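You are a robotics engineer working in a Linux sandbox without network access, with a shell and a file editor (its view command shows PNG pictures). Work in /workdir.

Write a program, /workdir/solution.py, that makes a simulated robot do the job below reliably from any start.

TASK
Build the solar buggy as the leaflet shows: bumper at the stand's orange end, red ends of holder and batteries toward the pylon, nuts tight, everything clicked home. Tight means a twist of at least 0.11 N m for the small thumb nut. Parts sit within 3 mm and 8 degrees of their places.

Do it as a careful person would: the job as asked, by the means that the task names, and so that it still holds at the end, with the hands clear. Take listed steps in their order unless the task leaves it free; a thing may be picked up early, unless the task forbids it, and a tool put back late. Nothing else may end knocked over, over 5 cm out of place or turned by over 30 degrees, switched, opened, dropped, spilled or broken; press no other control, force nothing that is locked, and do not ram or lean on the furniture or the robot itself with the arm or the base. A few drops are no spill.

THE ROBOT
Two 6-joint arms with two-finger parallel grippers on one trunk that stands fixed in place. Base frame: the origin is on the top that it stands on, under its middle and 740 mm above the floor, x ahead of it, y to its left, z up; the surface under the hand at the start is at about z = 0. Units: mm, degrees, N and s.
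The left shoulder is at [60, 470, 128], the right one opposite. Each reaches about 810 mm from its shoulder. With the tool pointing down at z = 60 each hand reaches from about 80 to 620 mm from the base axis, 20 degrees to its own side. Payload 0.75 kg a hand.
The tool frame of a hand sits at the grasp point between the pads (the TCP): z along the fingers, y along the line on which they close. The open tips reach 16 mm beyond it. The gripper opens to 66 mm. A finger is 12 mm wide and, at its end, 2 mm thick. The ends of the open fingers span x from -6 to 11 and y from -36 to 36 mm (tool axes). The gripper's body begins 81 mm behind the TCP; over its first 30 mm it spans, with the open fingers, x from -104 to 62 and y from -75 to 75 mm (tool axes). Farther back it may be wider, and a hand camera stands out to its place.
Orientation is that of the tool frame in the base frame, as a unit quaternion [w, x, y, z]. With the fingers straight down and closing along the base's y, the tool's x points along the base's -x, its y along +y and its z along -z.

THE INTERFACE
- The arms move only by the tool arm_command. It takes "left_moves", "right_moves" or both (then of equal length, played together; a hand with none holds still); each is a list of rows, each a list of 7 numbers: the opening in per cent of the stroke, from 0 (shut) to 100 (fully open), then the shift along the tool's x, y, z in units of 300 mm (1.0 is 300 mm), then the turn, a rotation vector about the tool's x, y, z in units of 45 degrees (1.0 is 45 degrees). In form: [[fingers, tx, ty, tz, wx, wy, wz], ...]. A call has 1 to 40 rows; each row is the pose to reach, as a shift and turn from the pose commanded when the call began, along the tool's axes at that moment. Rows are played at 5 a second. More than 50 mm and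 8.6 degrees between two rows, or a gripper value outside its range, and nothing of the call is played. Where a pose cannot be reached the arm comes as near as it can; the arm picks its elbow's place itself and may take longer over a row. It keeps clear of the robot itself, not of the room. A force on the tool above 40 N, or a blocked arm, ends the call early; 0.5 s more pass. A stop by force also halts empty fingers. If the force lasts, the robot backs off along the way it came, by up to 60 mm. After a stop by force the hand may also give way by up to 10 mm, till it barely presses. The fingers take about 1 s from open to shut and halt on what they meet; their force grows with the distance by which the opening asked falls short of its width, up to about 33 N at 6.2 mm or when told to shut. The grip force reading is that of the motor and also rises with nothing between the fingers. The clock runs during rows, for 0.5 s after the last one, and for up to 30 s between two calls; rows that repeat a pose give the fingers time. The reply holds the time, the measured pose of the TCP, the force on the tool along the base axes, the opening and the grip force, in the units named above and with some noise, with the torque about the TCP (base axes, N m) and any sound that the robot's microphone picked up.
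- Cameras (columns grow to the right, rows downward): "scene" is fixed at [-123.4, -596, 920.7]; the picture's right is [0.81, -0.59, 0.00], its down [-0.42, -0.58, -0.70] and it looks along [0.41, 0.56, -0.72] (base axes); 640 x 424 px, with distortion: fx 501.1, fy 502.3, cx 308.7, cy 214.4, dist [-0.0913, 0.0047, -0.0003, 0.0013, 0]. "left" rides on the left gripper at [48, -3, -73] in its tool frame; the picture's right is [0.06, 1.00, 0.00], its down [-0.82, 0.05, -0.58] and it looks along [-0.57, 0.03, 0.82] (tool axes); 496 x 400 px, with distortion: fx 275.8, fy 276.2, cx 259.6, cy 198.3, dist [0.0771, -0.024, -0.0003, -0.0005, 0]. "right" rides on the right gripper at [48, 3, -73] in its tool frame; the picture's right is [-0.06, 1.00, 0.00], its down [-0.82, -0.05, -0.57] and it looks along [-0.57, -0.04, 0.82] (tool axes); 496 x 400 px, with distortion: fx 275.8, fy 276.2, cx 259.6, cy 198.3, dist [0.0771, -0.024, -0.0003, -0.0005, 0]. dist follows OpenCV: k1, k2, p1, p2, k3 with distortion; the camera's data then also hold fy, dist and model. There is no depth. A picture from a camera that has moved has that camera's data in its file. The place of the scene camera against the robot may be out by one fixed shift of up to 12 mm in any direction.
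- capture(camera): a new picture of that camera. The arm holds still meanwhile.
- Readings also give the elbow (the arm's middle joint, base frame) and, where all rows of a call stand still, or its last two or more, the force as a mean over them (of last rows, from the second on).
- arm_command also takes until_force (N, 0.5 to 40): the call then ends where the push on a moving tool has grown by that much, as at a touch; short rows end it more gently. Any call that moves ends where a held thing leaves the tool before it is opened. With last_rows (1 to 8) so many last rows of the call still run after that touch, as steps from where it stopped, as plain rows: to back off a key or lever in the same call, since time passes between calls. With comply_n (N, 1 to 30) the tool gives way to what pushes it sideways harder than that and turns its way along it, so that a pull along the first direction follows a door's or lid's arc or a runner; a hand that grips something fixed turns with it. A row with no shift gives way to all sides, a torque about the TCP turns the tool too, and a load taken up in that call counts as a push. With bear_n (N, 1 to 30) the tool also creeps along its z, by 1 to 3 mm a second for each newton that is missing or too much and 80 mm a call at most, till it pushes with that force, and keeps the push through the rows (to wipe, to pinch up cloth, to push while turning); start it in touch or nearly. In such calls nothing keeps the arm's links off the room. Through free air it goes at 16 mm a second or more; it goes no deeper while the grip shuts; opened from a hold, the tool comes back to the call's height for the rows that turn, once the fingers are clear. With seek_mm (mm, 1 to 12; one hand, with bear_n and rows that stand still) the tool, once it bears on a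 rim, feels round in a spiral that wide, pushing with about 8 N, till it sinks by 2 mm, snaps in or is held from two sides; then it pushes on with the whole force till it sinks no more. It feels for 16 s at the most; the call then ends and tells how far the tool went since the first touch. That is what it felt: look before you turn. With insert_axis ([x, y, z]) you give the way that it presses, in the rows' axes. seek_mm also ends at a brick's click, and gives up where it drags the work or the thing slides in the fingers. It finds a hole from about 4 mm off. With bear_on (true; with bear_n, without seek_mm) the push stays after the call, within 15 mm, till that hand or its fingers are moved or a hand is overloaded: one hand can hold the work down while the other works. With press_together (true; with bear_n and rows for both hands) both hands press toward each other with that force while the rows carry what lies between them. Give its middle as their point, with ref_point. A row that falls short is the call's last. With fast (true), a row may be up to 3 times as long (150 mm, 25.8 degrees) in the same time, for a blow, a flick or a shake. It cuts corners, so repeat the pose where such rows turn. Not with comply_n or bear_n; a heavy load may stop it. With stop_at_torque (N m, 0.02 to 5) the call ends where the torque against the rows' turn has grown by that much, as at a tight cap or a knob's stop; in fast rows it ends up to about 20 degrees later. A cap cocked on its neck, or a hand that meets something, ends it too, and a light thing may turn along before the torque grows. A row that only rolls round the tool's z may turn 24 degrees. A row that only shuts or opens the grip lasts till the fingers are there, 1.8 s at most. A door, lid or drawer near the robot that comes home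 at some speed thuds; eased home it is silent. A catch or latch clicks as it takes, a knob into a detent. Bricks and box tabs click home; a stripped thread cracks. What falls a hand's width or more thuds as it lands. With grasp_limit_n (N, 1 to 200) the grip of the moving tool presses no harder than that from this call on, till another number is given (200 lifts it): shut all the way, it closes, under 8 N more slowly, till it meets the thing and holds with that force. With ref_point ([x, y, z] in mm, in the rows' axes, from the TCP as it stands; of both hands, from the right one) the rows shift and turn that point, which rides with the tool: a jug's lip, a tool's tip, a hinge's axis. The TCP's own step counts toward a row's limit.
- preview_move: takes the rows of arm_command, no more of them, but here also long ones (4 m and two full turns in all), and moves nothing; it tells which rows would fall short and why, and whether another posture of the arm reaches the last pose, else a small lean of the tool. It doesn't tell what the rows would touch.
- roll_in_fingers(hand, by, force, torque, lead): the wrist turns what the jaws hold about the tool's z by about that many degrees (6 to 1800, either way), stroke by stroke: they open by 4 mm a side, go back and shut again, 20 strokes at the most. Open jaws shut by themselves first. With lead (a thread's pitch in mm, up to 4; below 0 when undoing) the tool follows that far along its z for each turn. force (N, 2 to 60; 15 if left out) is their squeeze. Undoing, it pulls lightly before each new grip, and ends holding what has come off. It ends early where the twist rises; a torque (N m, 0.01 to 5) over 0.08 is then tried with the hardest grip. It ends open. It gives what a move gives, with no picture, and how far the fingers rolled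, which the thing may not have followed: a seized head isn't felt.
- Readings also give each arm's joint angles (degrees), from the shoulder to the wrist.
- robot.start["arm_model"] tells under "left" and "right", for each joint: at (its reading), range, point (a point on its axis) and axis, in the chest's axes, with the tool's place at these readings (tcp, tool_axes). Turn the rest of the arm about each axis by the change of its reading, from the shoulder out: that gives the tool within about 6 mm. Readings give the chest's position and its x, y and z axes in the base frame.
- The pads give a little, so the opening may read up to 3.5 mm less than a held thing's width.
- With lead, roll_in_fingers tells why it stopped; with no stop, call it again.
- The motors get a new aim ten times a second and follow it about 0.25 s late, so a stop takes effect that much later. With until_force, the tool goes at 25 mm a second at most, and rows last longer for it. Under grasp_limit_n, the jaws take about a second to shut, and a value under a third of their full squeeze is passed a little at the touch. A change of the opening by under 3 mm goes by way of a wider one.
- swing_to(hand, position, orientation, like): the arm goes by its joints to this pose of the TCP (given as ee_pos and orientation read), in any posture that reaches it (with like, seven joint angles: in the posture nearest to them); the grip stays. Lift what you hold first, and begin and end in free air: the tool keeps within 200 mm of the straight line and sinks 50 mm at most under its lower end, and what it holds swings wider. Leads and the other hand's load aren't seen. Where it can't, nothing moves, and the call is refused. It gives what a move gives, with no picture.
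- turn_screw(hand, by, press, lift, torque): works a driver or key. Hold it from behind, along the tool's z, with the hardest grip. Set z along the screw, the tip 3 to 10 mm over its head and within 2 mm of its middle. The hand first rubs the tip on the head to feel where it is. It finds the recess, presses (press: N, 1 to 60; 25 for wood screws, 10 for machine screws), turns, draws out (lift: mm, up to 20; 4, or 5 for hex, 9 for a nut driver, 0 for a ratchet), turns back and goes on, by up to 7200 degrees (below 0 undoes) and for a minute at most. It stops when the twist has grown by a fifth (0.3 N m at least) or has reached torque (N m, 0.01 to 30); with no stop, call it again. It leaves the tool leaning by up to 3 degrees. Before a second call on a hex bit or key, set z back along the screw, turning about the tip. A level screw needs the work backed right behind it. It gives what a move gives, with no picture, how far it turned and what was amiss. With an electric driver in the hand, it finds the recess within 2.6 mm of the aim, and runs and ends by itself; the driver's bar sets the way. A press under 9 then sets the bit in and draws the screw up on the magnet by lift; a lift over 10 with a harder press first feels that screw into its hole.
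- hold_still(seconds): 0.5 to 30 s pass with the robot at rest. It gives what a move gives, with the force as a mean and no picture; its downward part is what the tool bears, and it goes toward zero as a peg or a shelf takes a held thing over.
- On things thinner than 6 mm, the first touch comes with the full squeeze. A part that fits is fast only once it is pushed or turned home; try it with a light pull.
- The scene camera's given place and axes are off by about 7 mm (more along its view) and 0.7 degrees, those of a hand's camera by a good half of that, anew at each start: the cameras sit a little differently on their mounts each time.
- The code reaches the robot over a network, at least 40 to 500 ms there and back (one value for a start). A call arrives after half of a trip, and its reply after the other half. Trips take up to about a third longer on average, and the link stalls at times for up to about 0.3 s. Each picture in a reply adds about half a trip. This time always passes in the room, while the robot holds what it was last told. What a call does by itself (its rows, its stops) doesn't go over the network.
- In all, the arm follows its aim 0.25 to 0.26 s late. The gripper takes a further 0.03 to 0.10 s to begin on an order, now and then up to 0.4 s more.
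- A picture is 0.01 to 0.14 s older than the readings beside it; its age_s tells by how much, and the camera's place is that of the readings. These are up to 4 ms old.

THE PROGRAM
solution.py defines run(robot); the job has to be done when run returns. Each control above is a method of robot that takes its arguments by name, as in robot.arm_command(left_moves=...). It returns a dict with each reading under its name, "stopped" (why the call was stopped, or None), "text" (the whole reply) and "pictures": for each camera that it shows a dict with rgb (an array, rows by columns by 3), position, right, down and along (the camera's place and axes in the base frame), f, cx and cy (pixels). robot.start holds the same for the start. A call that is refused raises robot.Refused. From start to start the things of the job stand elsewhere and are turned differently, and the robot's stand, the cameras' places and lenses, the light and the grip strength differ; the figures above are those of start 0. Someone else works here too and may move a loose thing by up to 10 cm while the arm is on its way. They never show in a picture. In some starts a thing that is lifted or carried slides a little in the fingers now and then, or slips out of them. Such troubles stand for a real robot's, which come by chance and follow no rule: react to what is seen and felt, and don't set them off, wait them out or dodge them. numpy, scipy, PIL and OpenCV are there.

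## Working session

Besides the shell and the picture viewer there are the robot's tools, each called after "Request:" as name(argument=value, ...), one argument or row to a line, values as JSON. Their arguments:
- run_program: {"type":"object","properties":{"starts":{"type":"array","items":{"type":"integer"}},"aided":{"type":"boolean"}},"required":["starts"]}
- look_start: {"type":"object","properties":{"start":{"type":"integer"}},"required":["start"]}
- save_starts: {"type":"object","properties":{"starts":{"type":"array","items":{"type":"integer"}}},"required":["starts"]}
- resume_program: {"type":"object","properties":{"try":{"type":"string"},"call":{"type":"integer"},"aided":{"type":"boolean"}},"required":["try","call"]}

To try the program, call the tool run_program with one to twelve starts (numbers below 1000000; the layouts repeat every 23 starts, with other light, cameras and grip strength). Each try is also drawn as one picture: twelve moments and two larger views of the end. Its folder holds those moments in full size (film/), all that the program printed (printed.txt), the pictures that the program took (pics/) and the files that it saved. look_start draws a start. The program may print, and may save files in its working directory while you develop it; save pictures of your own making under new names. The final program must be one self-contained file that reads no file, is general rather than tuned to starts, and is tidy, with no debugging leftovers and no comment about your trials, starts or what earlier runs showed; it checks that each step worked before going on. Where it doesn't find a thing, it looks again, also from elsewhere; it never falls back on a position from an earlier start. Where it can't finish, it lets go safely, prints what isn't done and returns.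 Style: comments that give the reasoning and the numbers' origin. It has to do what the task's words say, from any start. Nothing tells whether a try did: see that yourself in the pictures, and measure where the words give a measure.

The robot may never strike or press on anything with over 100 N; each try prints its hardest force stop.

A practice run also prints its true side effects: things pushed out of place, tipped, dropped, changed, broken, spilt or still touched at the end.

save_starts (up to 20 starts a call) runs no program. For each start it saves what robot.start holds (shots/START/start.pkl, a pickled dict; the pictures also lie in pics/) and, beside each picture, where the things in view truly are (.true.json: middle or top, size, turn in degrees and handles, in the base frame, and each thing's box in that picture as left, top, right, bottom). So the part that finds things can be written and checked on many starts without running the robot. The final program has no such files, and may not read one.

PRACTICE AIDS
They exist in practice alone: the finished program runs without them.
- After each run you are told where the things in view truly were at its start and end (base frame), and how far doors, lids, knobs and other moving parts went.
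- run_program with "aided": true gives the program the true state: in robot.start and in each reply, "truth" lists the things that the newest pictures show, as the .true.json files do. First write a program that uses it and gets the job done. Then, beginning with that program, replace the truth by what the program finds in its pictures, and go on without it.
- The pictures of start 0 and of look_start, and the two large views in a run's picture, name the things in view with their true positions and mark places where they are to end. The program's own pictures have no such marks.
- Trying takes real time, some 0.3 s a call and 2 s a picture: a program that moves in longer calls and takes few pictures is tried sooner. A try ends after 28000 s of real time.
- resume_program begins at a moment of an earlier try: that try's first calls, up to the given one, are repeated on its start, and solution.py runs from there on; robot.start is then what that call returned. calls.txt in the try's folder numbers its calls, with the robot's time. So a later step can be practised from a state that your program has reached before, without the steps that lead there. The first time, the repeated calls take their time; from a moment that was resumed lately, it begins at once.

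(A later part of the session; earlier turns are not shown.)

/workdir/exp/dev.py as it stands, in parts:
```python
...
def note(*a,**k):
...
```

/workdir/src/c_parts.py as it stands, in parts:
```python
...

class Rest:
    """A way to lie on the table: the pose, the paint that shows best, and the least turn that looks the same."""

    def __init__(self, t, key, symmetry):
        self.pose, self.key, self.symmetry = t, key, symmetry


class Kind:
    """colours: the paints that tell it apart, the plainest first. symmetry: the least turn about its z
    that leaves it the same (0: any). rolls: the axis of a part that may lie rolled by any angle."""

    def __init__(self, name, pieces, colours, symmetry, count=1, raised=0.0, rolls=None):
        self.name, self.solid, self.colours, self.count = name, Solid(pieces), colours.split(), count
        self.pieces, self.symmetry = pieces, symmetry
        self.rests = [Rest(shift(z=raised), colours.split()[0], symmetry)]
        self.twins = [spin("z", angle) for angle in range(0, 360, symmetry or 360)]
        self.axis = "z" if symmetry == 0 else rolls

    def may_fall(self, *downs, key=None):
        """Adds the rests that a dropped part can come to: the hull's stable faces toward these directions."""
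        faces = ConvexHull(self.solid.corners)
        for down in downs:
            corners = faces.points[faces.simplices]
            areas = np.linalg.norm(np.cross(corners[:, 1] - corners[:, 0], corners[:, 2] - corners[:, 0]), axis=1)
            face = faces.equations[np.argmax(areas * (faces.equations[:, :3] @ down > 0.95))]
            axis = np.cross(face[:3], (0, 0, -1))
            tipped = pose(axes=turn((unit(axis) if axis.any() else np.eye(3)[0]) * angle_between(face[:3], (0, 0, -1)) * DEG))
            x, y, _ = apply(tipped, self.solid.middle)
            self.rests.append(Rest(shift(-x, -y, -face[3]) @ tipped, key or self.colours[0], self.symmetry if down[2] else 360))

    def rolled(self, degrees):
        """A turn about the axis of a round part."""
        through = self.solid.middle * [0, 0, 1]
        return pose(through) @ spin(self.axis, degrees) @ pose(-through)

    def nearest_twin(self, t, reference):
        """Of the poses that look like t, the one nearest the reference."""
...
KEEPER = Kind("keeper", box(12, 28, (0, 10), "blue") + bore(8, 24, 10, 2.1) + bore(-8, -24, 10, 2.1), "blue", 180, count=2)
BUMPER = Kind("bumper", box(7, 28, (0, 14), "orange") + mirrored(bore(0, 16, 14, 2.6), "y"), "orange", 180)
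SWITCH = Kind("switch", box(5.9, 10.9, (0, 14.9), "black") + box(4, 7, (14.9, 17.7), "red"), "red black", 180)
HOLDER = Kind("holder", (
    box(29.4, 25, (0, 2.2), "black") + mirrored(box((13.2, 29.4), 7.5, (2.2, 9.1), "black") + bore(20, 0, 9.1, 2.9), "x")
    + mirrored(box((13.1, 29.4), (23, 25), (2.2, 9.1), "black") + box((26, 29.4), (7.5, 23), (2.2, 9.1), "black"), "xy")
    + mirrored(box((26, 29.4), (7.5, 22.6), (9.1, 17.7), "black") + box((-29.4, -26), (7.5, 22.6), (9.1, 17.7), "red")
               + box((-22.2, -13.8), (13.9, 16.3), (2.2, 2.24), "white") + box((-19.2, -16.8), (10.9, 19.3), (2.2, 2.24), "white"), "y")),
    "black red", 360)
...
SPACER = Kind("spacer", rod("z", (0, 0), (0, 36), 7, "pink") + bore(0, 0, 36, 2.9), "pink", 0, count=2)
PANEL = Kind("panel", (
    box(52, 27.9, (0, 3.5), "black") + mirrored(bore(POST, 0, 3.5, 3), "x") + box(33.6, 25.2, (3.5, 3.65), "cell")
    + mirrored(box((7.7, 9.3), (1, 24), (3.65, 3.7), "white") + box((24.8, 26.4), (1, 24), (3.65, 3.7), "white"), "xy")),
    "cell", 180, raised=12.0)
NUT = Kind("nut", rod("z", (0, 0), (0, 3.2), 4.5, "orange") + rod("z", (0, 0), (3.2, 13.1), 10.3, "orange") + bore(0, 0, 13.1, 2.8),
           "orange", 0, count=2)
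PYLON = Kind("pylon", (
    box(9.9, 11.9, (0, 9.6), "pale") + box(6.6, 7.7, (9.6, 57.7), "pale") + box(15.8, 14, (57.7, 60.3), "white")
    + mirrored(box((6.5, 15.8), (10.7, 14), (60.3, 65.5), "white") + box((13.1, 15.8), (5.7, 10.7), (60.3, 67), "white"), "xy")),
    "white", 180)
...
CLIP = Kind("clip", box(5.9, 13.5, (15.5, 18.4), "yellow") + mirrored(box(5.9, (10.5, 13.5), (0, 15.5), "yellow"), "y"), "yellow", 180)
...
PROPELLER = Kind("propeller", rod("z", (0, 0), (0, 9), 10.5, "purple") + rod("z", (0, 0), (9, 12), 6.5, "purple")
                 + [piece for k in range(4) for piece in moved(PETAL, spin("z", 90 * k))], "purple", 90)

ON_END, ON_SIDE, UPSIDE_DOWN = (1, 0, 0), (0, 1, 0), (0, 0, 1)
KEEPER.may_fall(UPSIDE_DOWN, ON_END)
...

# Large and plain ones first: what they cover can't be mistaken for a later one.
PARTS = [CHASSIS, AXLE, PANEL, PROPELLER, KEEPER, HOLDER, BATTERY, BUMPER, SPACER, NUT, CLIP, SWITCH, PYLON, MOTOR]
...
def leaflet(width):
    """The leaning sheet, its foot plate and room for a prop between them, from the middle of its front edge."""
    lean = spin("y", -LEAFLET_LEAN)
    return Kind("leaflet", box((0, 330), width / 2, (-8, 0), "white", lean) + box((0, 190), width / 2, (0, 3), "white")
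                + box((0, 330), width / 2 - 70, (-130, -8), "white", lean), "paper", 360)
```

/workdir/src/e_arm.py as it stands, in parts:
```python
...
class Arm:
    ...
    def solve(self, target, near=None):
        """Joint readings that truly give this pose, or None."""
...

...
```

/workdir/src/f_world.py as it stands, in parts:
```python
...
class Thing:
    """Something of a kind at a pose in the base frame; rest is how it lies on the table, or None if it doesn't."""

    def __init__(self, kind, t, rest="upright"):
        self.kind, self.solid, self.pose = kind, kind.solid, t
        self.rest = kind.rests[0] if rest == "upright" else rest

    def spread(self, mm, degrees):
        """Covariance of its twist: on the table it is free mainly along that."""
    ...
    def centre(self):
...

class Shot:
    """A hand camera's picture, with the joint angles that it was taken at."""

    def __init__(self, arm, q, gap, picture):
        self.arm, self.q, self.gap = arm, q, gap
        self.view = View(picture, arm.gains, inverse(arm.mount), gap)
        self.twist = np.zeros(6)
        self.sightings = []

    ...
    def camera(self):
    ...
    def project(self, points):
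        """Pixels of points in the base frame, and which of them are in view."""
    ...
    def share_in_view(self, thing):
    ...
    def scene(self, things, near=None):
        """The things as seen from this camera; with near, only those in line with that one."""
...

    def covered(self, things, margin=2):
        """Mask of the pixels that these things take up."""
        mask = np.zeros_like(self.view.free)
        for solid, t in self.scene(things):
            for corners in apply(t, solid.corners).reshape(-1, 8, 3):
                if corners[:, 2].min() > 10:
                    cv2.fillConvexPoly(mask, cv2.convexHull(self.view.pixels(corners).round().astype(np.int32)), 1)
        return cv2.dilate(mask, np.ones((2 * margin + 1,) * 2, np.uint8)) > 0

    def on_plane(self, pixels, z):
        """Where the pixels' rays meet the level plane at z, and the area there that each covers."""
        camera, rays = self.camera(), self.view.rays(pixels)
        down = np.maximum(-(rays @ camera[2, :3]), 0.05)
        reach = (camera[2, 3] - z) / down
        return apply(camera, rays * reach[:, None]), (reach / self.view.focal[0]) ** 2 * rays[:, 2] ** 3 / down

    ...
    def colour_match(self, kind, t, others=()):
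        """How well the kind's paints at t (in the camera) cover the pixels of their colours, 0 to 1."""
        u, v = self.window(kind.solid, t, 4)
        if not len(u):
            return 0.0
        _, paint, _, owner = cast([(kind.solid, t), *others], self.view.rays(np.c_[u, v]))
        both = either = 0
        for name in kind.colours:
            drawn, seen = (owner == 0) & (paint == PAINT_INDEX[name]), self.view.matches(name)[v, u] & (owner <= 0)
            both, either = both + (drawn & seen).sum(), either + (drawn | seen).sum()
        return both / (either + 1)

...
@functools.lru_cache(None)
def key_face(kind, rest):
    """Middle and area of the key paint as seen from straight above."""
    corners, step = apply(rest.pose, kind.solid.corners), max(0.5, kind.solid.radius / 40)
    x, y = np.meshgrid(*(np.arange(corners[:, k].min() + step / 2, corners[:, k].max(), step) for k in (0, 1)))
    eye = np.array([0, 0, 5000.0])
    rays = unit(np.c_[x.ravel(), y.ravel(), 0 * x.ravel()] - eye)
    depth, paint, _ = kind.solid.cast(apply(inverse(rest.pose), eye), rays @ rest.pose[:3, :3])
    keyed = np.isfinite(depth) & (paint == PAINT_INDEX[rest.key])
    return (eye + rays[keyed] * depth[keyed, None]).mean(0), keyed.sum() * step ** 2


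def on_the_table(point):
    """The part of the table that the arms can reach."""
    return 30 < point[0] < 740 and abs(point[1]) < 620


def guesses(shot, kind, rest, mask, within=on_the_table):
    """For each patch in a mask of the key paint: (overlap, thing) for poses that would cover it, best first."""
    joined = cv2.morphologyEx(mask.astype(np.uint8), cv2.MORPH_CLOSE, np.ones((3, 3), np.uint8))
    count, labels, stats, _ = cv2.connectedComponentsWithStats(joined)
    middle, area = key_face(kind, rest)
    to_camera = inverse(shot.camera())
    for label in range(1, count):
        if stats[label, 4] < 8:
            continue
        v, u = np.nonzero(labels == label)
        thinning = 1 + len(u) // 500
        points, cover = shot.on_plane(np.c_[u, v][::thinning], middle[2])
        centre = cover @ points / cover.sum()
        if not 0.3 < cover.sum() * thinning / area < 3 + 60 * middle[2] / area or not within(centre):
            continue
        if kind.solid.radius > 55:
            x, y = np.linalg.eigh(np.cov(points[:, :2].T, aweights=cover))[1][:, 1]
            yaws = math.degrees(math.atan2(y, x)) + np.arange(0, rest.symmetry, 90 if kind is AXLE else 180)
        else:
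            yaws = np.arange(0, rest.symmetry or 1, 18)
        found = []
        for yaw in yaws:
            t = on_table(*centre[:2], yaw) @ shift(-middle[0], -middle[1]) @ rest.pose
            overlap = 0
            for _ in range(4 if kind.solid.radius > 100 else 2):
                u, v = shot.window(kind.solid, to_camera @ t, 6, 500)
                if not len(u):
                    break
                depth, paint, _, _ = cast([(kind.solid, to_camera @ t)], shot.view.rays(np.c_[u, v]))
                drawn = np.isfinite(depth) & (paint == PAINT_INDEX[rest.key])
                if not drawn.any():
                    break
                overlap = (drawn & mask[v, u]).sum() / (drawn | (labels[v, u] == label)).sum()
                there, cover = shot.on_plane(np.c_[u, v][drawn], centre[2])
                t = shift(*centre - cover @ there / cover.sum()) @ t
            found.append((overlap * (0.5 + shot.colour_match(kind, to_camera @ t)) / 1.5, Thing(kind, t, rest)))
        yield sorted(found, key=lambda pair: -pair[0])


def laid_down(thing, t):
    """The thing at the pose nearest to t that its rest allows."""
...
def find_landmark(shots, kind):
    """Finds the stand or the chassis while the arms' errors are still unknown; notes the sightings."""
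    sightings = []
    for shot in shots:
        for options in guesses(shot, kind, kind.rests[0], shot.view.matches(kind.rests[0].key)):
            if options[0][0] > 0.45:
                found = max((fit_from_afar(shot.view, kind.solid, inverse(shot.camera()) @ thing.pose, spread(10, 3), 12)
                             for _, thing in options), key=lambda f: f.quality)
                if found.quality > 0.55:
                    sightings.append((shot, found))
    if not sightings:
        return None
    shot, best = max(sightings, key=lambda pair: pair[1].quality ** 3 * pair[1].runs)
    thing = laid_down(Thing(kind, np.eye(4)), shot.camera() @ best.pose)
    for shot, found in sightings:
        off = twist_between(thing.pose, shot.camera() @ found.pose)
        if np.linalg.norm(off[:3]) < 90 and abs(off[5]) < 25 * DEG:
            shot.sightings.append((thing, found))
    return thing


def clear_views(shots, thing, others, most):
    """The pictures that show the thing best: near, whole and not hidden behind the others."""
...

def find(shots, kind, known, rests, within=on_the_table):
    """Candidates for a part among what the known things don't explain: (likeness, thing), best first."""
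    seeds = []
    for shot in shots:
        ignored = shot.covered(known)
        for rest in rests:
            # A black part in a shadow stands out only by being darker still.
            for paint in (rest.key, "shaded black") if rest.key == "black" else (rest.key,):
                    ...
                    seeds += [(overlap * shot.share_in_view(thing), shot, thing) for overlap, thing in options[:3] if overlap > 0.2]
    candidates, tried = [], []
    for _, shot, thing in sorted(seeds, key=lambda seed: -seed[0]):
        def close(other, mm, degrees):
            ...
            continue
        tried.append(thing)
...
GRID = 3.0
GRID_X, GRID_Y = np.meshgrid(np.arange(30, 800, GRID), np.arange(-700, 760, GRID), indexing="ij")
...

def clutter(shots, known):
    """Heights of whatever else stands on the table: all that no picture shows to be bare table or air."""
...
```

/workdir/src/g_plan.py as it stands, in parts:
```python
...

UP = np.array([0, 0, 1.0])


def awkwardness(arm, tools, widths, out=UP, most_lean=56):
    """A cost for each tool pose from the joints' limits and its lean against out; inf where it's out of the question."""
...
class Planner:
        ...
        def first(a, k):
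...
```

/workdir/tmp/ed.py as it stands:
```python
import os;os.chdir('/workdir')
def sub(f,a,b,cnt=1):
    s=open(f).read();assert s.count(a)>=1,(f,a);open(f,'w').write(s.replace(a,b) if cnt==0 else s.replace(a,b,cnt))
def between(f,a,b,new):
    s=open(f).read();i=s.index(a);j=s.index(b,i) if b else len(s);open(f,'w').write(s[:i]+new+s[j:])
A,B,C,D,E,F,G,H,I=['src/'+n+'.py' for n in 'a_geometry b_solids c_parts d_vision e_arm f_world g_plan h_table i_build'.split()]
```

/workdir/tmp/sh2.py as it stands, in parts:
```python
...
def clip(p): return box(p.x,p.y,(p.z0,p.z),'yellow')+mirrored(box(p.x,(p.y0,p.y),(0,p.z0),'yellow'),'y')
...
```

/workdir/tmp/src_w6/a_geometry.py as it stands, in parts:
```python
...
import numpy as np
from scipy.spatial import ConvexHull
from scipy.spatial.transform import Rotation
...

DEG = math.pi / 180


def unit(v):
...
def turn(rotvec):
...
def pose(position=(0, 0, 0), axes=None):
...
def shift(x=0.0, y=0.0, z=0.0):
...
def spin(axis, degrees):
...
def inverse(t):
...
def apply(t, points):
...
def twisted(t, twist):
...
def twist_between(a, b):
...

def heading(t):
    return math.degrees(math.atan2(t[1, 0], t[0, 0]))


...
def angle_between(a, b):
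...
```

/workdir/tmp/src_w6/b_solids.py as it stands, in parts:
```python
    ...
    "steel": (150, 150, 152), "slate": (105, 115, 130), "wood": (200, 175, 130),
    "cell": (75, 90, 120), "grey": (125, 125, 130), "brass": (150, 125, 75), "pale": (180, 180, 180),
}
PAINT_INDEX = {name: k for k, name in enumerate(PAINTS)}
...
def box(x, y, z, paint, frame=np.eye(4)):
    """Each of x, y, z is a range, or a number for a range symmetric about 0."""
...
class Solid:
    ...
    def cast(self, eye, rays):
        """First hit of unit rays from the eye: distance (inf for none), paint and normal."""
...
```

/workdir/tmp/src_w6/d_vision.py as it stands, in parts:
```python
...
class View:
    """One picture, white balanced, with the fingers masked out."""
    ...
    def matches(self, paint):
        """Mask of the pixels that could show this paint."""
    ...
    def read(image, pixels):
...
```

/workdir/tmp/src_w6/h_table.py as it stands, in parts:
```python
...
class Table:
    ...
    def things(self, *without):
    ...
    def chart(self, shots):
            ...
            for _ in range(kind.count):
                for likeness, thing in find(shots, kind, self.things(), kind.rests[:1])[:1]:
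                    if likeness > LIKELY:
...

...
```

```bash
cd /workdir/tmp; python3 - <<'E'
from ed import *
sub(A,'from scipy.spatial import ConvexHull','from scipy.ndimage import gaussian_filter\nfrom scipy.spatial import ConvexHull')
sub(A,'DEG = math.pi / 180\n','DEG = math.pi / 180\nUP = np.array([0, 0, 1.0])\n')
sub(A,'''def heading(t):''','''def tipping(a, b):
    """The least rotation that takes direction a to direction b."""
    axis = np.cross(a, b)
    return pose(axes=turn((unit(axis) if axis.any() else np.eye(3)[0]) * angle_between(a, b) * DEG))


def heading(t):''')
sub(G,'UP = np.array([0, 0, 1.0])\n\n\n','')
sub(B,'"pale": (180, 180, 180)','"print": (180, 180, 180)')
between(C,'class Rest:','    def rolled','''class Rest:
    """A way to lie on the table. From one that isn't stable, the part falls upright."""

    def __init__(self, t, stable=True):
        self.pose, self.stable, self.tilt = t, stable, angle_between(t[:3, 2], UP)


class Kind:
    """colours: the paints that tell it apart, the plainest first. symmetry: the least turn about its z that leaves it
    the same (0: any). raised: how high it is laid out. rolls: the axis of a part that may lie rolled by any angle."""

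    def __init__(self, name, pieces, colours, symmetry, count=1, raised=0.0, rolls=None):
        self.name, self.solid, self.colours, self.count = name, Solid(pieces), colours.split(), count
        self.pieces, self.symmetry = pieces, symmetry
        self.rests = [Rest(np.eye(4))]
        self.laid_out = Rest(shift(z=raised)) if raised else self.rests[0]
        self.twins = [spin("z", angle) for angle in range(0, 360, symmetry or 360)]
        self.axis = "z" if symmetry == 0 else rolls

    def may_lie(self, downs, stable=True):
        """Adds rests with these directions downward; the stable ones lie on the hull's largest face that way."""
        hull = ConvexHull(self.solid.corners)
        corners = hull.points[hull.simplices]
        areas = np.linalg.norm(np.cross(corners[:, 1] - corners[:, 0], corners[:, 2] - corners[:, 0]), axis=1)
        for down in downs:
            if stable:
                down = hull.equations[np.argmax(areas * (hull.equations[:, :3] @ down > 0.95)), :3]
            tipped = tipping(down, -UP)
            x, y, _ = apply(tipped, self.solid.middle)
            self.rests.append(Rest(shift(-x, -y, -apply(tipped, hull.points)[:, 2].min()) @ tipped, stable))

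''')
sub(C,'"pale"','"white"',0)
between(C,'ON_END, ON_SIDE','# Large and plain','''ON_END, ON_SIDE, UPSIDE_DOWN = [(1, 0, 0), (-1, 0, 0)], [(0, 1, 0), (0, -1, 0)], [(0, 0, 1)]
HUB_PINCH = 28  # the heading at which the propeller's blades leave most of the hub's wall free
KEEPER.may_lie(ON_END + UPSIDE_DOWN)
BUMPER.may_lie(ON_END)
SWITCH.may_lie(ON_END + ON_SIDE + UPSIDE_DOWN)
HOLDER.may_lie(ON_END + UPSIDE_DOWN)
SPACER.may_lie(ON_END)
NUT.may_lie(ON_END + UPSIDE_DOWN)
PYLON.may_lie(ON_END + ON_SIDE)
CLIP.may_lie(ON_END + ON_SIDE + UPSIDE_DOWN)
PANEL.may_lie(UPSIDE_DOWN)
# Flat things can't stand on edge; they are turned over by leaning them 12 degrees past it.
PANEL.may_lie([spin("y", tilt)[:3, :3] @ -UP for tilt in (78, -78)], stable=False)
PROPELLER.may_lie([(spin("z", HUB_PINCH + 90 * k) @ spin("y", 78))[:3, :3] @ -UP for k in range(4)], stable=False)

''')
sub(C,'''(-8, 0), "white", lean) + box((0, 190), width / 2, (0, 3), "white")''','''(-8, 0), "print", lean) + box((0, 190), width / 2, (0, 3), "print")''')
sub(C,'(-130, -8), "white", lean)','(-130, -8), "print", lean)')

sub(F,'''rest="upright"):''','''rest="as laid out"):''')
sub(F,'kind.rests[0] if rest == "upright" else rest','kind.laid_out if rest == "as laid out" else rest')
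between(F,'    def covered(self','    def on_plane','''    def covered(self, things, margin=2, paint=None):
        """Mask of the pixels that these things take up, or those pieces of them that can show a paint."""
        mask = np.zeros_like(self.view.free)
        for solid, t in self.scene(things):
            chosen = np.isin(solid.paints, [PAINT_INDEX[paint], PAINT_INDEX["print"]]) if paint else slice(None)
            for corners in apply(t, solid.corners).reshape(-1, 8, 3)[chosen]:
                if corners[:, 2].min() > 10:
                    cv2.fillConvexPoly(mask, cv2.convexHull(self.view.pixels(corners).round().astype(np.int32)), 1)
        return cv2.dilate(mask, np.ones((2 * margin + 1,) * 2, np.uint8)) > 0

''')
sub(F,'''        _, paint, _, owner = cast([(kind.solid, t), *others], self.view.rays(np.c_[u, v]))
        both = either = 0
        for name in kind.colours:
            drawn, seen = (owner == 0) & (paint == PAINT_INDEX[name]), self.view.matches(name)[v, u] & (owner <= 0)
''','''        _, paint, normal, owner = cast([(kind.solid, t), *others], self.view.rays(np.c_[u, v]))
        both = either = 0
        for name in kind.colours:
            drawn = (owner == 0) & shows(name, paint, normal @ self.camera()[2, :3])
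            seen = self.view.matches(name)[v, u] & (owner <= 0)
''')
sub(F,'''class Shot:''','''def shows(name, paints, upward):
    """Which faces show a paint. White stands out from the table only on those that the light falls on."""
    return (paints == PAINT_INDEX[name]) & ((upward > 0.6) | (name != "white"))


class Shot:''')
between(F,'def key_face','def on_the_table','''def key_face(kind):
    """Middle and area of a laid-out part's first colour as seen from straight above."""
    solid = kind.solid
    step, eye = max(0.5, solid.radius / 40), 5000 * UP
    x, y = np.meshgrid(*(np.arange(solid.low[k] + step / 2, solid.high[k], step) for k in (0, 1)))
    rays = unit(np.c_[x.ravel(), y.ravel(), 0 * x.ravel()] - eye)
    depth, paint, _ = solid.cast(eye, rays)
    keyed = np.isfinite(depth) & (paint == PAINT_INDEX[kind.colours[0]])
    return apply(kind.laid_out.pose, (eye + rays[keyed] * depth[keyed, None]).mean(0)), keyed.sum() * step ** 2


''')
sub(F,'def guesses(shot, kind, rest, mask, within=on_the_table):','def guesses(shot, kind, mask):')
sub(F,'mask of the key paint: (overlap','mask of the first colour: (overlap')
sub(F,'key_face(kind, rest)','key_face(kind)')
sub(F,'not within(centre)','not on_the_table(centre)')
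sub(F,'rest.symmetry','kind.symmetry',0)
sub(F,'shift(-middle[0], -middle[1]) @ rest.pose','shift(-middle[0], -middle[1]) @ kind.laid_out.pose')
sub(F,'''depth, paint, _, _ = cast([(kind.solid, to_camera @ t)], shot.view.rays(np.c_[u, v]))
                drawn = np.isfinite(depth) & (paint == PAINT_INDEX[rest.key])''','''_, paint, normal, _ = cast([(kind.solid, to_camera @ t)], shot.view.rays(np.c_[u, v]))
                drawn = shows(kind.colours[0], paint, normal @ to_camera[:3, 2])''')
sub(F,'/ 1.5, Thing(kind, t, rest))','/ 1.5, Thing(kind, t))')
sub(F,'guesses(shot, kind, kind.rests[0], shot.view.matches(kind.rests[0].key))','guesses(shot, kind, shot.view.matches(kind.colours[0]))')
between(F,'def find(shots','    candidates, tried','''def find(shots, kind, known):
    """Candidates for a part that lies as laid out, among what the known things don't explain: (likeness, thing), best first."""
    seeds = []
    for shot in shots:
        ignored = shot.covered(known)
        # A black part in a shadow stands out only by being darker still.
        for paint in ("black", "shaded black") if kind.colours[0] == "black" else kind.colours[:1]:
            for options in guesses(shot, kind, shot.view.matches(paint) & ~ignored):
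                seeds += [(overlap * shot.share_in_view(thing), shot, thing) for overlap, thing in options[:3] if overlap > 0.2]
''')
sub(H,'find(shots, kind, self.things(), kind.rests[:1])','find(shots, kind, self.things())')
sub(F,'''def clutter(shots, known):''','''def relief(things):
    """The heights of the things over the grid."""
    heights, cells = np.zeros(GRID_X.size), np.c_[GRID_X.ravel(), GRID_Y.ravel(), 0 * GRID_X.ravel()]
    for thing in things:
        corners = apply(thing.pose, thing.solid.corners)
        under = np.flatnonzero(((cells >= corners.min(0)) & (cells <= corners.max(0)))[:, :2].all(1))
        eye = thing.centre() + 1e5 * UP
        rays = unit(cells[under] - eye)
        depth = thing.solid.cast(apply(inverse(thing.pose), eye), rays @ thing.pose[:3, :3])[0]
        heights[under] = np.maximum(heights[under], eye[2] + depth * rays[:, 2])
    return heights.reshape(GRID_X.shape).astype(np.float32)


def widened(heights, mm):
    return cv2.dilate(heights, cv2.getStructuringElement(cv2.MORPH_ELLIPSE, (2 * round(mm / GRID) + 1,) * 2))


def height_at(heights, points):
    i, j = (np.clip((points[..., k] - grid[0, 0]) / GRID + 0.5, 0, grid.shape[k] - 1).astype(int)
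            for k, grid in enumerate((GRID_X, GRID_Y)))
    return heights[i, j]


def clutter(shots, known):''')
open('src/f_zstray.py','w').write('''

# --------------------------------------------------------------- stray parts
# A part that has fallen may lie any way up, and on anything. Its colours give the
# place and a rough pose; its edges, in several pictures together, give the exact one.

@functools.lru_cache(None)
def sprites(kind):
    """What a part shows from 200 directions: 100 points each, their paints and normals, and the area of a point."""
    solid, k = kind.solid, np.arange(200) + 0.5
    z, azimuth = 1 - k / 100, k * math.pi * (3 - 5 ** 0.5)
    sights, seen = np.c_[np.sqrt(1 - z * z) * np.cos(azimuth), np.sqrt(1 - z * z) * np.sin(azimuth), z], []
    shares = np.stack(np.meshgrid(*[(np.arange(22) + 0.5) / 22] * 2), -1).reshape(-1, 2)
    for sight in sights:
        across, eye = tipping(UP, sight)[:3, :2], solid.middle + 3000 * sight
        flat = (solid.corners - solid.middle) @ across
        rays = unit(solid.middle + (flat.min(0) + shares * np.ptp(flat, axis=0)) @ across.T - eye)
        depth, paint, normal = solid.cast(eye, rays)
        hits = np.flatnonzero(np.isfinite(depth))
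        some = hits[np.linspace(0, len(hits) - 1, 100).round().astype(int)]
        seen.append((eye + rays[some] * depth[some, None], paint[some], normal[some],
                     np.ptp(flat, axis=0).prod() * len(hits) / len(rays) / 100))
    return sights, *(np.array(v) for v in zip(*seen))


class Evidence:
    """Where a picture shows a part's colours (1), where it doesn't (-1), and where known things leave that open (0)."""

    def __init__(self, shot, kind, known):
        self.shot, self.kind, self.known = shot, kind, known
        self.maps = [np.float32(np.where(shot.view.matches(name), 1, -1) * (shot.view.free > 0) * ~shot.covered(known, 2, name))
                     for name in kind.colours]

    @functools.cached_property
    def depth(self):
        """How far the known things are, at every third pixel."""
        v, u = np.mgrid[1:self.maps[0].shape[0] + 2:3, 1:self.maps[0].shape[1] + 2:3]
        return cast(self.shot.scene(self.known), self.shot.view.rays(np.stack([u, v], -1)))[0].reshape(u.shape)

    def vote(self, points):
        """A point that doesn't show the colours may be hidden, so that counts half."""
        pixels, in_view = self.shot.project(points)
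        value = View.read(np.max(self.maps, 0), pixels)
        return in_view * np.maximum(value, value / 2)

    def agreement(self, poses):
        """For each pose of the part: the area of it that shows in the right colour, less the area that doesn't."""
        sights, points, paints, normals, areas = sprites(self.kind)
        eye, axes = self.shot.camera()[:3, 3], poses[:, :3, :3]
        side = (np.einsum("pij,pi->pj", axes, eye - poses[:, :3, 3] - axes @ self.kind.solid.middle) @ sights.T).argmax(1)
        points = points[side] @ axes.transpose(0, 2, 1) + poses[:, None, :3, 3]
        pixels, upward = self.shot.project(points)[0], np.einsum("pmj,pj->pm", normals[side], axes[:, 2])
        value = sum(View.read(image, pixels) * shows(name, paints[side], upward) for name, image in zip(self.kind.colours, self.maps))
        u, v = (np.clip(pixels[..., k] / 3, 0, self.depth.shape[1 - k] - 1).astype(int) for k in (0, 1))
        value *= np.linalg.norm(points - eye, axis=2) < self.depth[v, u] + 4
        return np.where(points[..., 2] < -1.5, -1, value).sum(1) * areas[side]


def likely_places(evidence, kind, ground, clutter_heights, near):
    """Points where several pictures show the part's colours: above the clutter, and on or near the ground's heights."""
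    step = 5.0 if near is not None else 8.0
    ranges = [(v - 160, v + 160) for v in near[:2]] if near is not None else [(30, 740), (-620, 620)]
    points = np.stack(np.meshgrid(*(np.arange(*r, step) for r in ranges + [(3, 125)]), indexing="ij"), -1)
    possible = ((points[..., 2] > height_at(widened(clutter_heights, 6), points))
                & (points[..., 2] < height_at(widened(ground, 15), points) + min(2 * kind.solid.radius, 60)))
    count = np.zeros(possible.shape)
    count[possible] = np.maximum(sum(e.vote(block) for e in evidence for block in [points[possible]]) - 1, 0)
    count = gaussian_filter(count, max(0.3 * kind.solid.radius / step, 0.8), mode="constant")
    least = count.max() / 8
    while count.max() > least:
        place = points[np.unravel_index(count.argmax(), count.shape)]
        count[np.linalg.norm(points - place, axis=3) < 1.5 * kind.solid.radius] = 0
        yield place


def rough_poses(evidence, kind, place):
    """The poses near a place that agree best with the colours, by climbing from many orientations."""
    random, solid = np.random.default_rng(0), kind.solid

    def posed(axes, middles):
        poses = np.tile(np.eye(4), (len(axes), 1, 1))
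        poses[:, :3, :3], poses[:, :3, 3] = axes, middles - axes @ solid.middle
        return poses, sum(e.agreement(poses) for e in evidence)
    lying = [(spin("z", yaw) @ rest.pose)[:3, :3] for rest in kind.rests if rest.stable for yaw in range(0, 360, 10)]
    axes = np.concatenate([Rotation.from_quat(random.normal(size=(1200, 4))).as_matrix(), lying * 3])
    poses, scores = posed(axes, place + random.normal(size=(len(axes), 3)) * 0.12 * solid.radius)
    for size, count in zip(np.geomspace(1, 0.15, 10), (80, 80, 60, 60, 40, 40, 40, 30, 30, 30)):
        poses = poses[np.argsort(-scores)[:count]]
        steps = random.normal(size=(10, count, 6)) * size * np.repeat([1.5 + 0.08 * solid.radius, 10 * DEG], 3)
        steps[0] = 0
        axes = Rotation.from_rotvec(steps[..., 3:].reshape(-1, 3)).as_matrix() @ np.tile(poses[:, :3, :3], (10, 1, 1))
        poses, scores = posed(axes, (poses[:, :3, 3] + poses[:, :3, :3] @ solid.middle + steps[..., :3]).reshape(-1, 3))
        best = scores.reshape(10, count).argmax(0) * count + np.arange(count)
        poses, scores = poses[best], scores[best]
    distinct = []
    for t in poses[np.argsort(-scores)]:
        if all(np.linalg.norm(twist_between(t, kind.nearest_twin(other, t))[3:]) > 25 * DEG for other in distinct):
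            distinct.append(t)
    return distinct[:5]


def nearest_rest(thing):
    """The part laid into the stable rest that it is within 25 degrees and 6 mm of, or None."""
    kind = thing.kind
    for rest in kind.rests:
        t = kind.nearest_twin(thing.pose, tipping(rest.pose[2, :3] @ thing.pose[:3, :3].T, UP) @ thing.pose) if kind.axis else thing.pose
        for roll in [kind.rolled(a) for a in range(0, 360, 10)] if kind.axis else [np.eye(4)]:
            t = thing.pose @ roll
            middle = apply(rest.pose, kind.solid.middle)
            if rest.stable and angle_between(t[:3, :3] @ rest.pose[2, :3], UP) < 25 and abs(thing.centre()[2] - middle[2]) < 6:
                axes = tipping(t[:3, :3] @ rest.pose[2, :3], UP)[:3, :3] @ t[:3, :3]
                return Thing(kind, pose(np.r_[thing.centre()[:2], middle[2]] - axes @ kind.solid.middle, axes), rest)
    return None


def refine(shots, thing, others):
    """Fits a thing to several pictures together, each with its own small error. Gives its likeness in them."""
    for mm, degrees in ((3, 8), (1.5, 4)):
        prior = np.linalg.inv(thing.spread(mm, degrees))
        normal, pull = prior.copy(), np.zeros(6)
        for shot in shots:
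            found = shot.sight(thing, others, mm, degrees)
            if found.quality > 0.4:
                trust = np.linalg.inv(np.eye(6) + found.information @ spread(0.7, 0.3))
                normal += trust @ found.information
                pull += trust @ (found.information + prior) @ twist_between(thing.pose, shot.camera() @ found.pose)
        thing.pose = laid_down(thing, twisted(thing.pose, np.linalg.solve(normal, pull))).pose
    likenesses = sorted(shot.sight(thing, others, 0.8, 0.7).likeness for shot in shots)
    # Shadows or fingers may spoil a view or two.
    return np.mean(likenesses[-3:]) * (1 - 0.15 / len(likenesses))


def locate(shots, kind, known, clutter_heights, near=None):
    """The likeliest (likeness, thing) for a part that lies in any way, near a point or anywhere."""
    evidence, best = {shot: Evidence(shot, kind, known) for shot in shots}, (0.0, None)
    ground = np.maximum(relief([thing for thing in known if thing.kind.name != "leaflet"]), clutter_heights)
    for place in itertools.islice(likely_places(evidence.values(), kind, ground, clutter_heights, near), 6):
        views = clear_views(shots, Thing(kind, pose(place - kind.solid.middle)), known, 5)
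        for t in rough_poses([evidence[shot] for shot in views], kind, place) if len(views) > 1 else ():
            free = Thing(kind, t, None)
            options = [(refine(views, free, known), free)]
            lying = nearest_rest(free)
            if lying:  # far more often than not, it lies plainly on the table
                options.append((refine(views, lying, known) + 0.05, lying))
            note("candidate", place, [(round(l, 2), round(angle_between(th.pose[:3, 2], UP)), *th.centre().round()) for l, th in options])  # dev
            best = max(best, *options, key=lambda pair: pair[0])
            if options[0][0] < best[0] - 0.3 or best[0] < 0.15:
                break
        if best[0] > 0.6:
            break
    return best
''')
sub('src/f_zstray.py','''        t = kind.nearest_twin(thing.pose, tipping(rest.pose[2, :3] @ thing.pose[:3, :3].T, UP) @ thing.pose) if kind.axis else thing.pose
''','')
E
grep -n "def nearest_rest" -A12 ../src/f_zstray.py | head -3
```

```text
102:def nearest_rest(thing):
103-    """The part laid into the stable rest that it is within 25 degrees and 6 mm of, or None."""
104-    kind = thing.kind
```

```bash
cd /workdir; ls; wc -l src/*; cat build.py; ls exp tmp | head -150
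```

```text
build.py
exp
pics
runs
shots
solution.py
src
start0
tmp
    94 src/a_geometry.py
   143 src/b_solids.py
   168 src/c_parts.py
   309 src/d_vision.py
   254 src/e_arm.py
   388 src/f_world.py
   150 src/f_zstray.py
   322 src/g_plan.py
   159 src/h_table.py
   364 src/i_build.py
  2351 total
"""build.py                       -> final solution (dev lines stripped)
build.py exp/x.py [last] [run state]  -> dev solution, optionally resuming from runs/<run>/state_<state>.pkl"""
import glob,sys,re,pickle,zlib,base64
src=''.join(open(f).read() for f in sorted(glob.glob('src/[a-y]_*.py')))
if len(sys.argv)==1:
    src=open('src/_head.py').read()+src+open('src/z_run.py').read()
    src=''.join(l for l in src.splitlines(True) if not l.rstrip().endswith('# dev'))
else:
    state=None
    if len(sys.argv)>3:
        raw=open(glob.glob(f'runs/{sys.argv[3]}*')[0]+f'/state_{sys.argv[4]}.pkl','rb').read();state=base64.b64encode(zlib.compress(raw));print('resume call',pickle.loads(raw)['n'])
    src+=f'\nSTATE={state!r}\nLAST={int(sys.argv[2]) if len(sys.argv)>2 else 99}\n'+open('exp/dev.py').read()+open(sys.argv[1]).read()
open('solution.py','w').write(src);compile(src,'s','exec')
exp:
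dev.py
handshape.py
hyst.py
hyst2.py
nut.py
orbit.py
prop.py
steps.py
stiff.py
survey.py

tmp:
T_axle.pkl
T_battery.pkl
T_buggy.pkl
T_clip.pkl
T_holder.pkl
T_motor.pkl
T_nut.pkl
T_panel.pkl
T_pylon.pkl
T_spacer.pkl
T_switch.pkl
b1.py
b2.py
ba0.pkl
ba6.pkl
c1.py
c2.py
cal.pkl
cam.py
cams.pkl
carve.py
chart.pkl
core.py
data.py
dry.py
ed.py
ev.py
fake.py
fing.py
fing2.py
inh.py
k1.py
k2.py
kin.py
lg.sh
m.png
m1.png
m2.png
m2.py
m3.py
map.py
mont.py
mounts.pkl
obs.pkl
par.pkl
par2.pkl
plot.py
prop.npy
propT.pkl
s1.py
s2.py
s3.py
s4.py
s5.py
s6.py
s7.py
sh2.py
shapes.py
show.py
src_w6
v1.py
v2.py
v3.py
v4.py
v5.py
w1.py
w2.py
w3.py
w4.py
w5.py
w6.py
x1.py
x2.py
x3.log
x3.py
x4.py
x5.py
x6.log
x6.py
x7.py
x8.py
y1.py
y2.py
y3.py
y4.py
y5.py
y6.py
y7.py
y8.py
z1.py
z2.py
```

```bash
cd /workdir; cat src/a_geometry.py src/b_solids.py
```

```text
import functools
import itertools
import math

import cv2
import numpy as np
from scipy.ndimage import gaussian_filter
from scipy.spatial import ConvexHull
from scipy.spatial.transform import Rotation

# ------------------------------------------------------------------ geometry
# A pose is a 4 x 4 matrix in mm. A twist is (shift in mm, rotation vector in
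# radians), both along the axes of the pose that it changes.

DEG = math.pi / 180
UP = np.array([0, 0, 1.0])


def unit(v):
    v = np.asarray(v, float)
    return v / np.maximum(np.linalg.norm(v, axis=-1, keepdims=True), 1e-12)


def turn(rotvec):
    return cv2.Rodrigues(np.asarray(rotvec, float))[0]


def rotvec(matrix):
    return Rotation.from_matrix(matrix[:3, :3]).as_rotvec()


def pose(position=(0, 0, 0), axes=None):
    out = np.eye(4)
    out[:3, 3] = position
    if axes is not None:
        out[:3, :3] = axes
    return out


def shift(x=0.0, y=0.0, z=0.0):
    return pose((x, y, z))


def spin(axis, degrees):
    return pose(axes=turn(np.eye(3)["xyz".index(axis)] * degrees * DEG))


def inverse(t):
    return pose(-t[:3, :3].T @ t[:3, 3], t[:3, :3].T)


def apply(t, points):
    return np.asarray(points, float) @ t[:3, :3].T + t[:3, 3]


def twisted(t, twist):
    return t @ pose(twist[:3], turn(twist[3:]))


def twist_between(a, b):
    d = inverse(a) @ b
    return np.r_[d[:3, 3], rotvec(d)]


def carry_twist(t):
    """Maps a twist of a frame to the twist of a second one fixed in it at t."""
    r, (x, y, z) = t[:3, :3].T, t[:3, 3]
    out = np.zeros((6, 6))
    out[:3, :3] = out[3:, 3:] = r
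    out[:3, 3:] = -r @ np.array([[0, -z, y], [z, 0, -x], [-y, x, 0]])
    return out


def spread(mm, degrees):
    """Covariance of a twist from its standard deviations."""
    return np.diag(np.r_[np.ones(3) * mm, np.ones(3) * degrees * DEG] ** 2)


def tipping(a, b):
    """The least rotation that takes direction a to direction b."""
    axis = np.cross(a, b)
    return pose(axes=turn((unit(axis) if axis.any() else np.eye(3)[0]) * angle_between(a, b) * DEG))


def heading(t):
    return math.degrees(math.atan2(t[1, 0], t[0, 0]))


def on_table(x, y, yaw, z=0.0):
    return shift(x, y, z) @ spin("z", yaw)


def angle_between(a, b):
    return math.degrees(math.acos(np.clip(unit(a) @ unit(b), -1, 1)))


# -------------------------------------------------------------------- solids
# Every thing is a union of boxes and cylinders. A piece is (round?, pose of
# its middle, half sizes, paint); a cylinder's axis is its own z.

# Paints as (red, green, blue), white balanced, with the table at 170.
PAINTS = {
    "table": (170, 170, 170), "teal": (52, 125, 125), "orange": (205, 115, 55),
    "blue": (70, 110, 190), "yellow": (205, 170, 45), "pink": (195, 115, 145),
    "purple": (105, 60, 145), "green": (60, 145, 80), "red": (190, 60, 60),
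    "black": (62, 62, 66), "hole": (25, 25, 25), "white": (195, 195, 195),
    "steel": (150, 150, 152), "slate": (105, 115, 130), "wood": (200, 175, 130),
    "cell": (75, 90, 120), "grey": (125, 125, 130), "brass": (150, 125, 75), "print": (180, 180, 180),
}
PAINT_INDEX = {name: k for k, name in enumerate(PAINTS)}
# Brightness and two colour differences: linear, so that blur leaves edges in place.
TO_FEATURES = np.array([[1 / 3, 1 / 3, 1 / 3], [0.7, -0.7, 0], [0.4, 0.4, -0.8]], np.float32)
PAINT_FEATURES = np.array(list(PAINTS.values()), np.float32) @ TO_FEATURES.T


def box(x, y, z, paint, frame=np.eye(4)):
    """Each of x, y, z is a range, or a number for a range symmetric about 0."""
    ends = np.array([(-v, v) if np.isscalar(v) else sorted(v) for v in (x, y, z)], float)
    return [(False, frame @ pose(ends.mean(1)), (ends[:, 1] - ends[:, 0]) / 2, paint)]


def rod(axis, through, span, radius, paint):
    """A cylinder along x, y or z; through gives its place on the other two axes."""
    low, high = (-span, span) if np.isscalar(span) else sorted(span)
    middle = np.insert(np.array(through, float), "xyz".index(axis), (low + high) / 2)
    lay = {"x": spin("y", 90), "y": spin("x", -90), "z": np.eye(4)}[axis]
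    return [(True, pose(middle) @ lay, np.array([radius, radius, (high - low) / 2]), paint)]


def bore(x, y, z, radius):
    """A hole shows as a dark disc on the face that it opens in."""
    return rod("z", (x, y), (z - 0.02, z + 0.02), radius, "hole")


def moved(pieces, t):
    return [(is_round, t @ frame, half, paint) for is_round, frame, half, paint in pieces]


def mirrored(pieces, axes):
    """The pieces together with their mirror images across the named axes."""
    for axis in axes:
        flip = np.diag([-1.0 if name == axis else 1.0 for name in "xyzw"])
        pieces = pieces + [(r, flip @ frame @ np.diag([-1.0, 1, 1, 1]), half, paint)
                           for r, frame, half, paint in pieces]
    return pieces


class Solid:
    def __init__(self, pieces):
        self.round = np.array([p[0] for p in pieces])
        self.frames = np.array([p[1] for p in pieces])
        self.halves = np.array([p[2] for p in pieces])
        self.paints = np.array([PAINT_INDEX[p[3]] for p in pieces])
        signs = np.array(list(itertools.product((-1, 1), repeat=3)))
        self.corners = np.concatenate([apply(f, signs * h) for f, h in zip(self.frames, self.halves)])
        self.low, self.high = self.corners.min(0), self.corners.max(0)
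        self.middle = (self.low + self.high) / 2
        self.radius = np.linalg.norm(self.high - self.low) / 2
        self._fixed_edges = {}

    @staticmethod
    def _line(a, b, step):
        count = max(1, round(np.linalg.norm(b - a) / (3 * step)))
        along = (np.arange(3 * count) + 0.5) / (3 * count)
        return a + along[:, None] * (b - a), np.tile(unit(b - a), (3 * count, 1))

    def edges(self, eye, step):
        """Points about a step apart on all edges, in runs of three, and their tangents."""
        if step not in self._fixed_edges:
            found = []
            for is_round, frame, half in zip(self.round, self.frames, self.halves):
                if is_round:
                    count = 3 * max(6, round(2 * math.pi * half[0] / (3 * step)))
                    a = np.arange(count) * 2 * math.pi / count
                    tangent = np.c_[-np.sin(a), np.cos(a), 0 * a] @ frame[:3, :3].T
                    for z in (-half[2], half[2])[bool(half[2] < 0.1):]:
                        rim = np.c_[half[0] * np.cos(a), half[0] * np.sin(a), 0 * a + z]
                        found.append((apply(frame, rim), tangent))
                    continue
                for k, u, v in itertools.product(range(3), (-1, 1), (-1, 1)):
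                    thin = half[(k + 1) % 3] < 0.1 and u < 0 or half[(k + 2) % 3] < 0.1 and v < 0
                    if half[k] > 0.7 * step and not thin:
                        ends = [np.roll([s, u, v], k) * half for s in (-1, 1)]
                        found.append(self._line(*apply(frame, ends), step))
            self._fixed_edges[step] = [tuple(np.concatenate(v) for v in zip(*found))] if found else []
        found = list(self._fixed_edges[step])
        for frame, half in zip(self.frames[self.round], self.halves[self.round]):
            x, y, _ = apply(inverse(frame), eye)
            if half[2] > 0.7 * step and math.hypot(x, y) > half[0]:
                for side in (-1, 1):
                    a = math.atan2(y, x) + side * math.acos(half[0] / math.hypot(x, y))
                    ends = [(half[0] * math.cos(a), half[0] * math.sin(a), s * half[2]) for s in (-1, 1)]
                    found.append(self._line(*apply(frame, ends), step))
        return [np.concatenate(v) for v in zip(*found)]

    def cast(self, eye, rays):
        """First hit of unit rays from the eye: distance (inf for none), paint and normal."""
        depth = np.full(len(rays), np.inf)
        paint, normal = np.zeros(len(rays), int), np.zeros((len(rays), 3))
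        to_middle = self.frames[:, :3, 3] - eye
        reach = (to_middle ** 2).sum(1) - (self.halves ** 2).sum(1)
        along = rays @ to_middle.T
        ray, piece = np.nonzero(along * np.abs(along) >= reach - 1e6 * (reach < 0))
        if not len(ray):
            return depth, paint, normal
        axes, half, is_round = self.frames[piece, :3, :3], self.halves[piece], self.round[piece]
        o = -np.einsum("mij,mi->mj", self.frames[:, :3, :3], to_middle)[piece]
        d = np.einsum("nij,ni->nj", axes, rays[ray])
        d[np.abs(d) < 1e-9] = 1e-9
        near, far = (-o - half * np.sign(d)) / d, (-o + half * np.sign(d)) / d
        a, b = (d[:, :2] ** 2).sum(1), (o[:, :2] * d[:, :2]).sum(1)
        square = b * b - a * ((o[:, :2] ** 2).sum(1) - half[:, 0] ** 2)
        root = np.sqrt(np.maximum(square, 0))
        near[is_round, :2] = ((-b - root) / a)[is_round, None]
        far[is_round, :2] = ((-b + root) / a)[is_round, None]
        enter = near.max(1)
        hits = np.flatnonzero((enter < far.min(1)) & (enter > 0))
        hits = hits[np.argsort(-enter[hits])]
        first = np.full(len(rays), -1)
        first[ray[hits]] = hits
        seen = first >= 0
        k = first[seen]
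        face = near[k].argmax(1)
        local = -np.eye(3)[face] * np.sign(d[k])
        wall = is_round[k] & (face < 2)
        local[wall] = unit((o[k] + d[k] * enter[k, None])[wall] * [1, 1, 0])
        depth[seen], paint[seen] = enter[k], self.paints[piece[k]]
        normal[seen] = np.einsum("nij,nj->ni", axes[k], local)
        return depth, paint, normal

    def distance(self, points):
        """How far each point lies outside (negative: inside)."""
        local = np.einsum("mij,nmi->nmj", self.frames[:, :3, :3], points[:, None] - self.frames[:, :3, 3])
        over = np.abs(local) - self.halves
        over[:, self.round, 0] = np.hypot(*local[:, self.round, :2].transpose(2, 0, 1)) - self.halves[self.round, 0]
        over[:, self.round, 1] = -1e3
        return (np.linalg.norm(np.maximum(over, 0), axis=2) + np.minimum(over.max(2), 0)).min(1)
```

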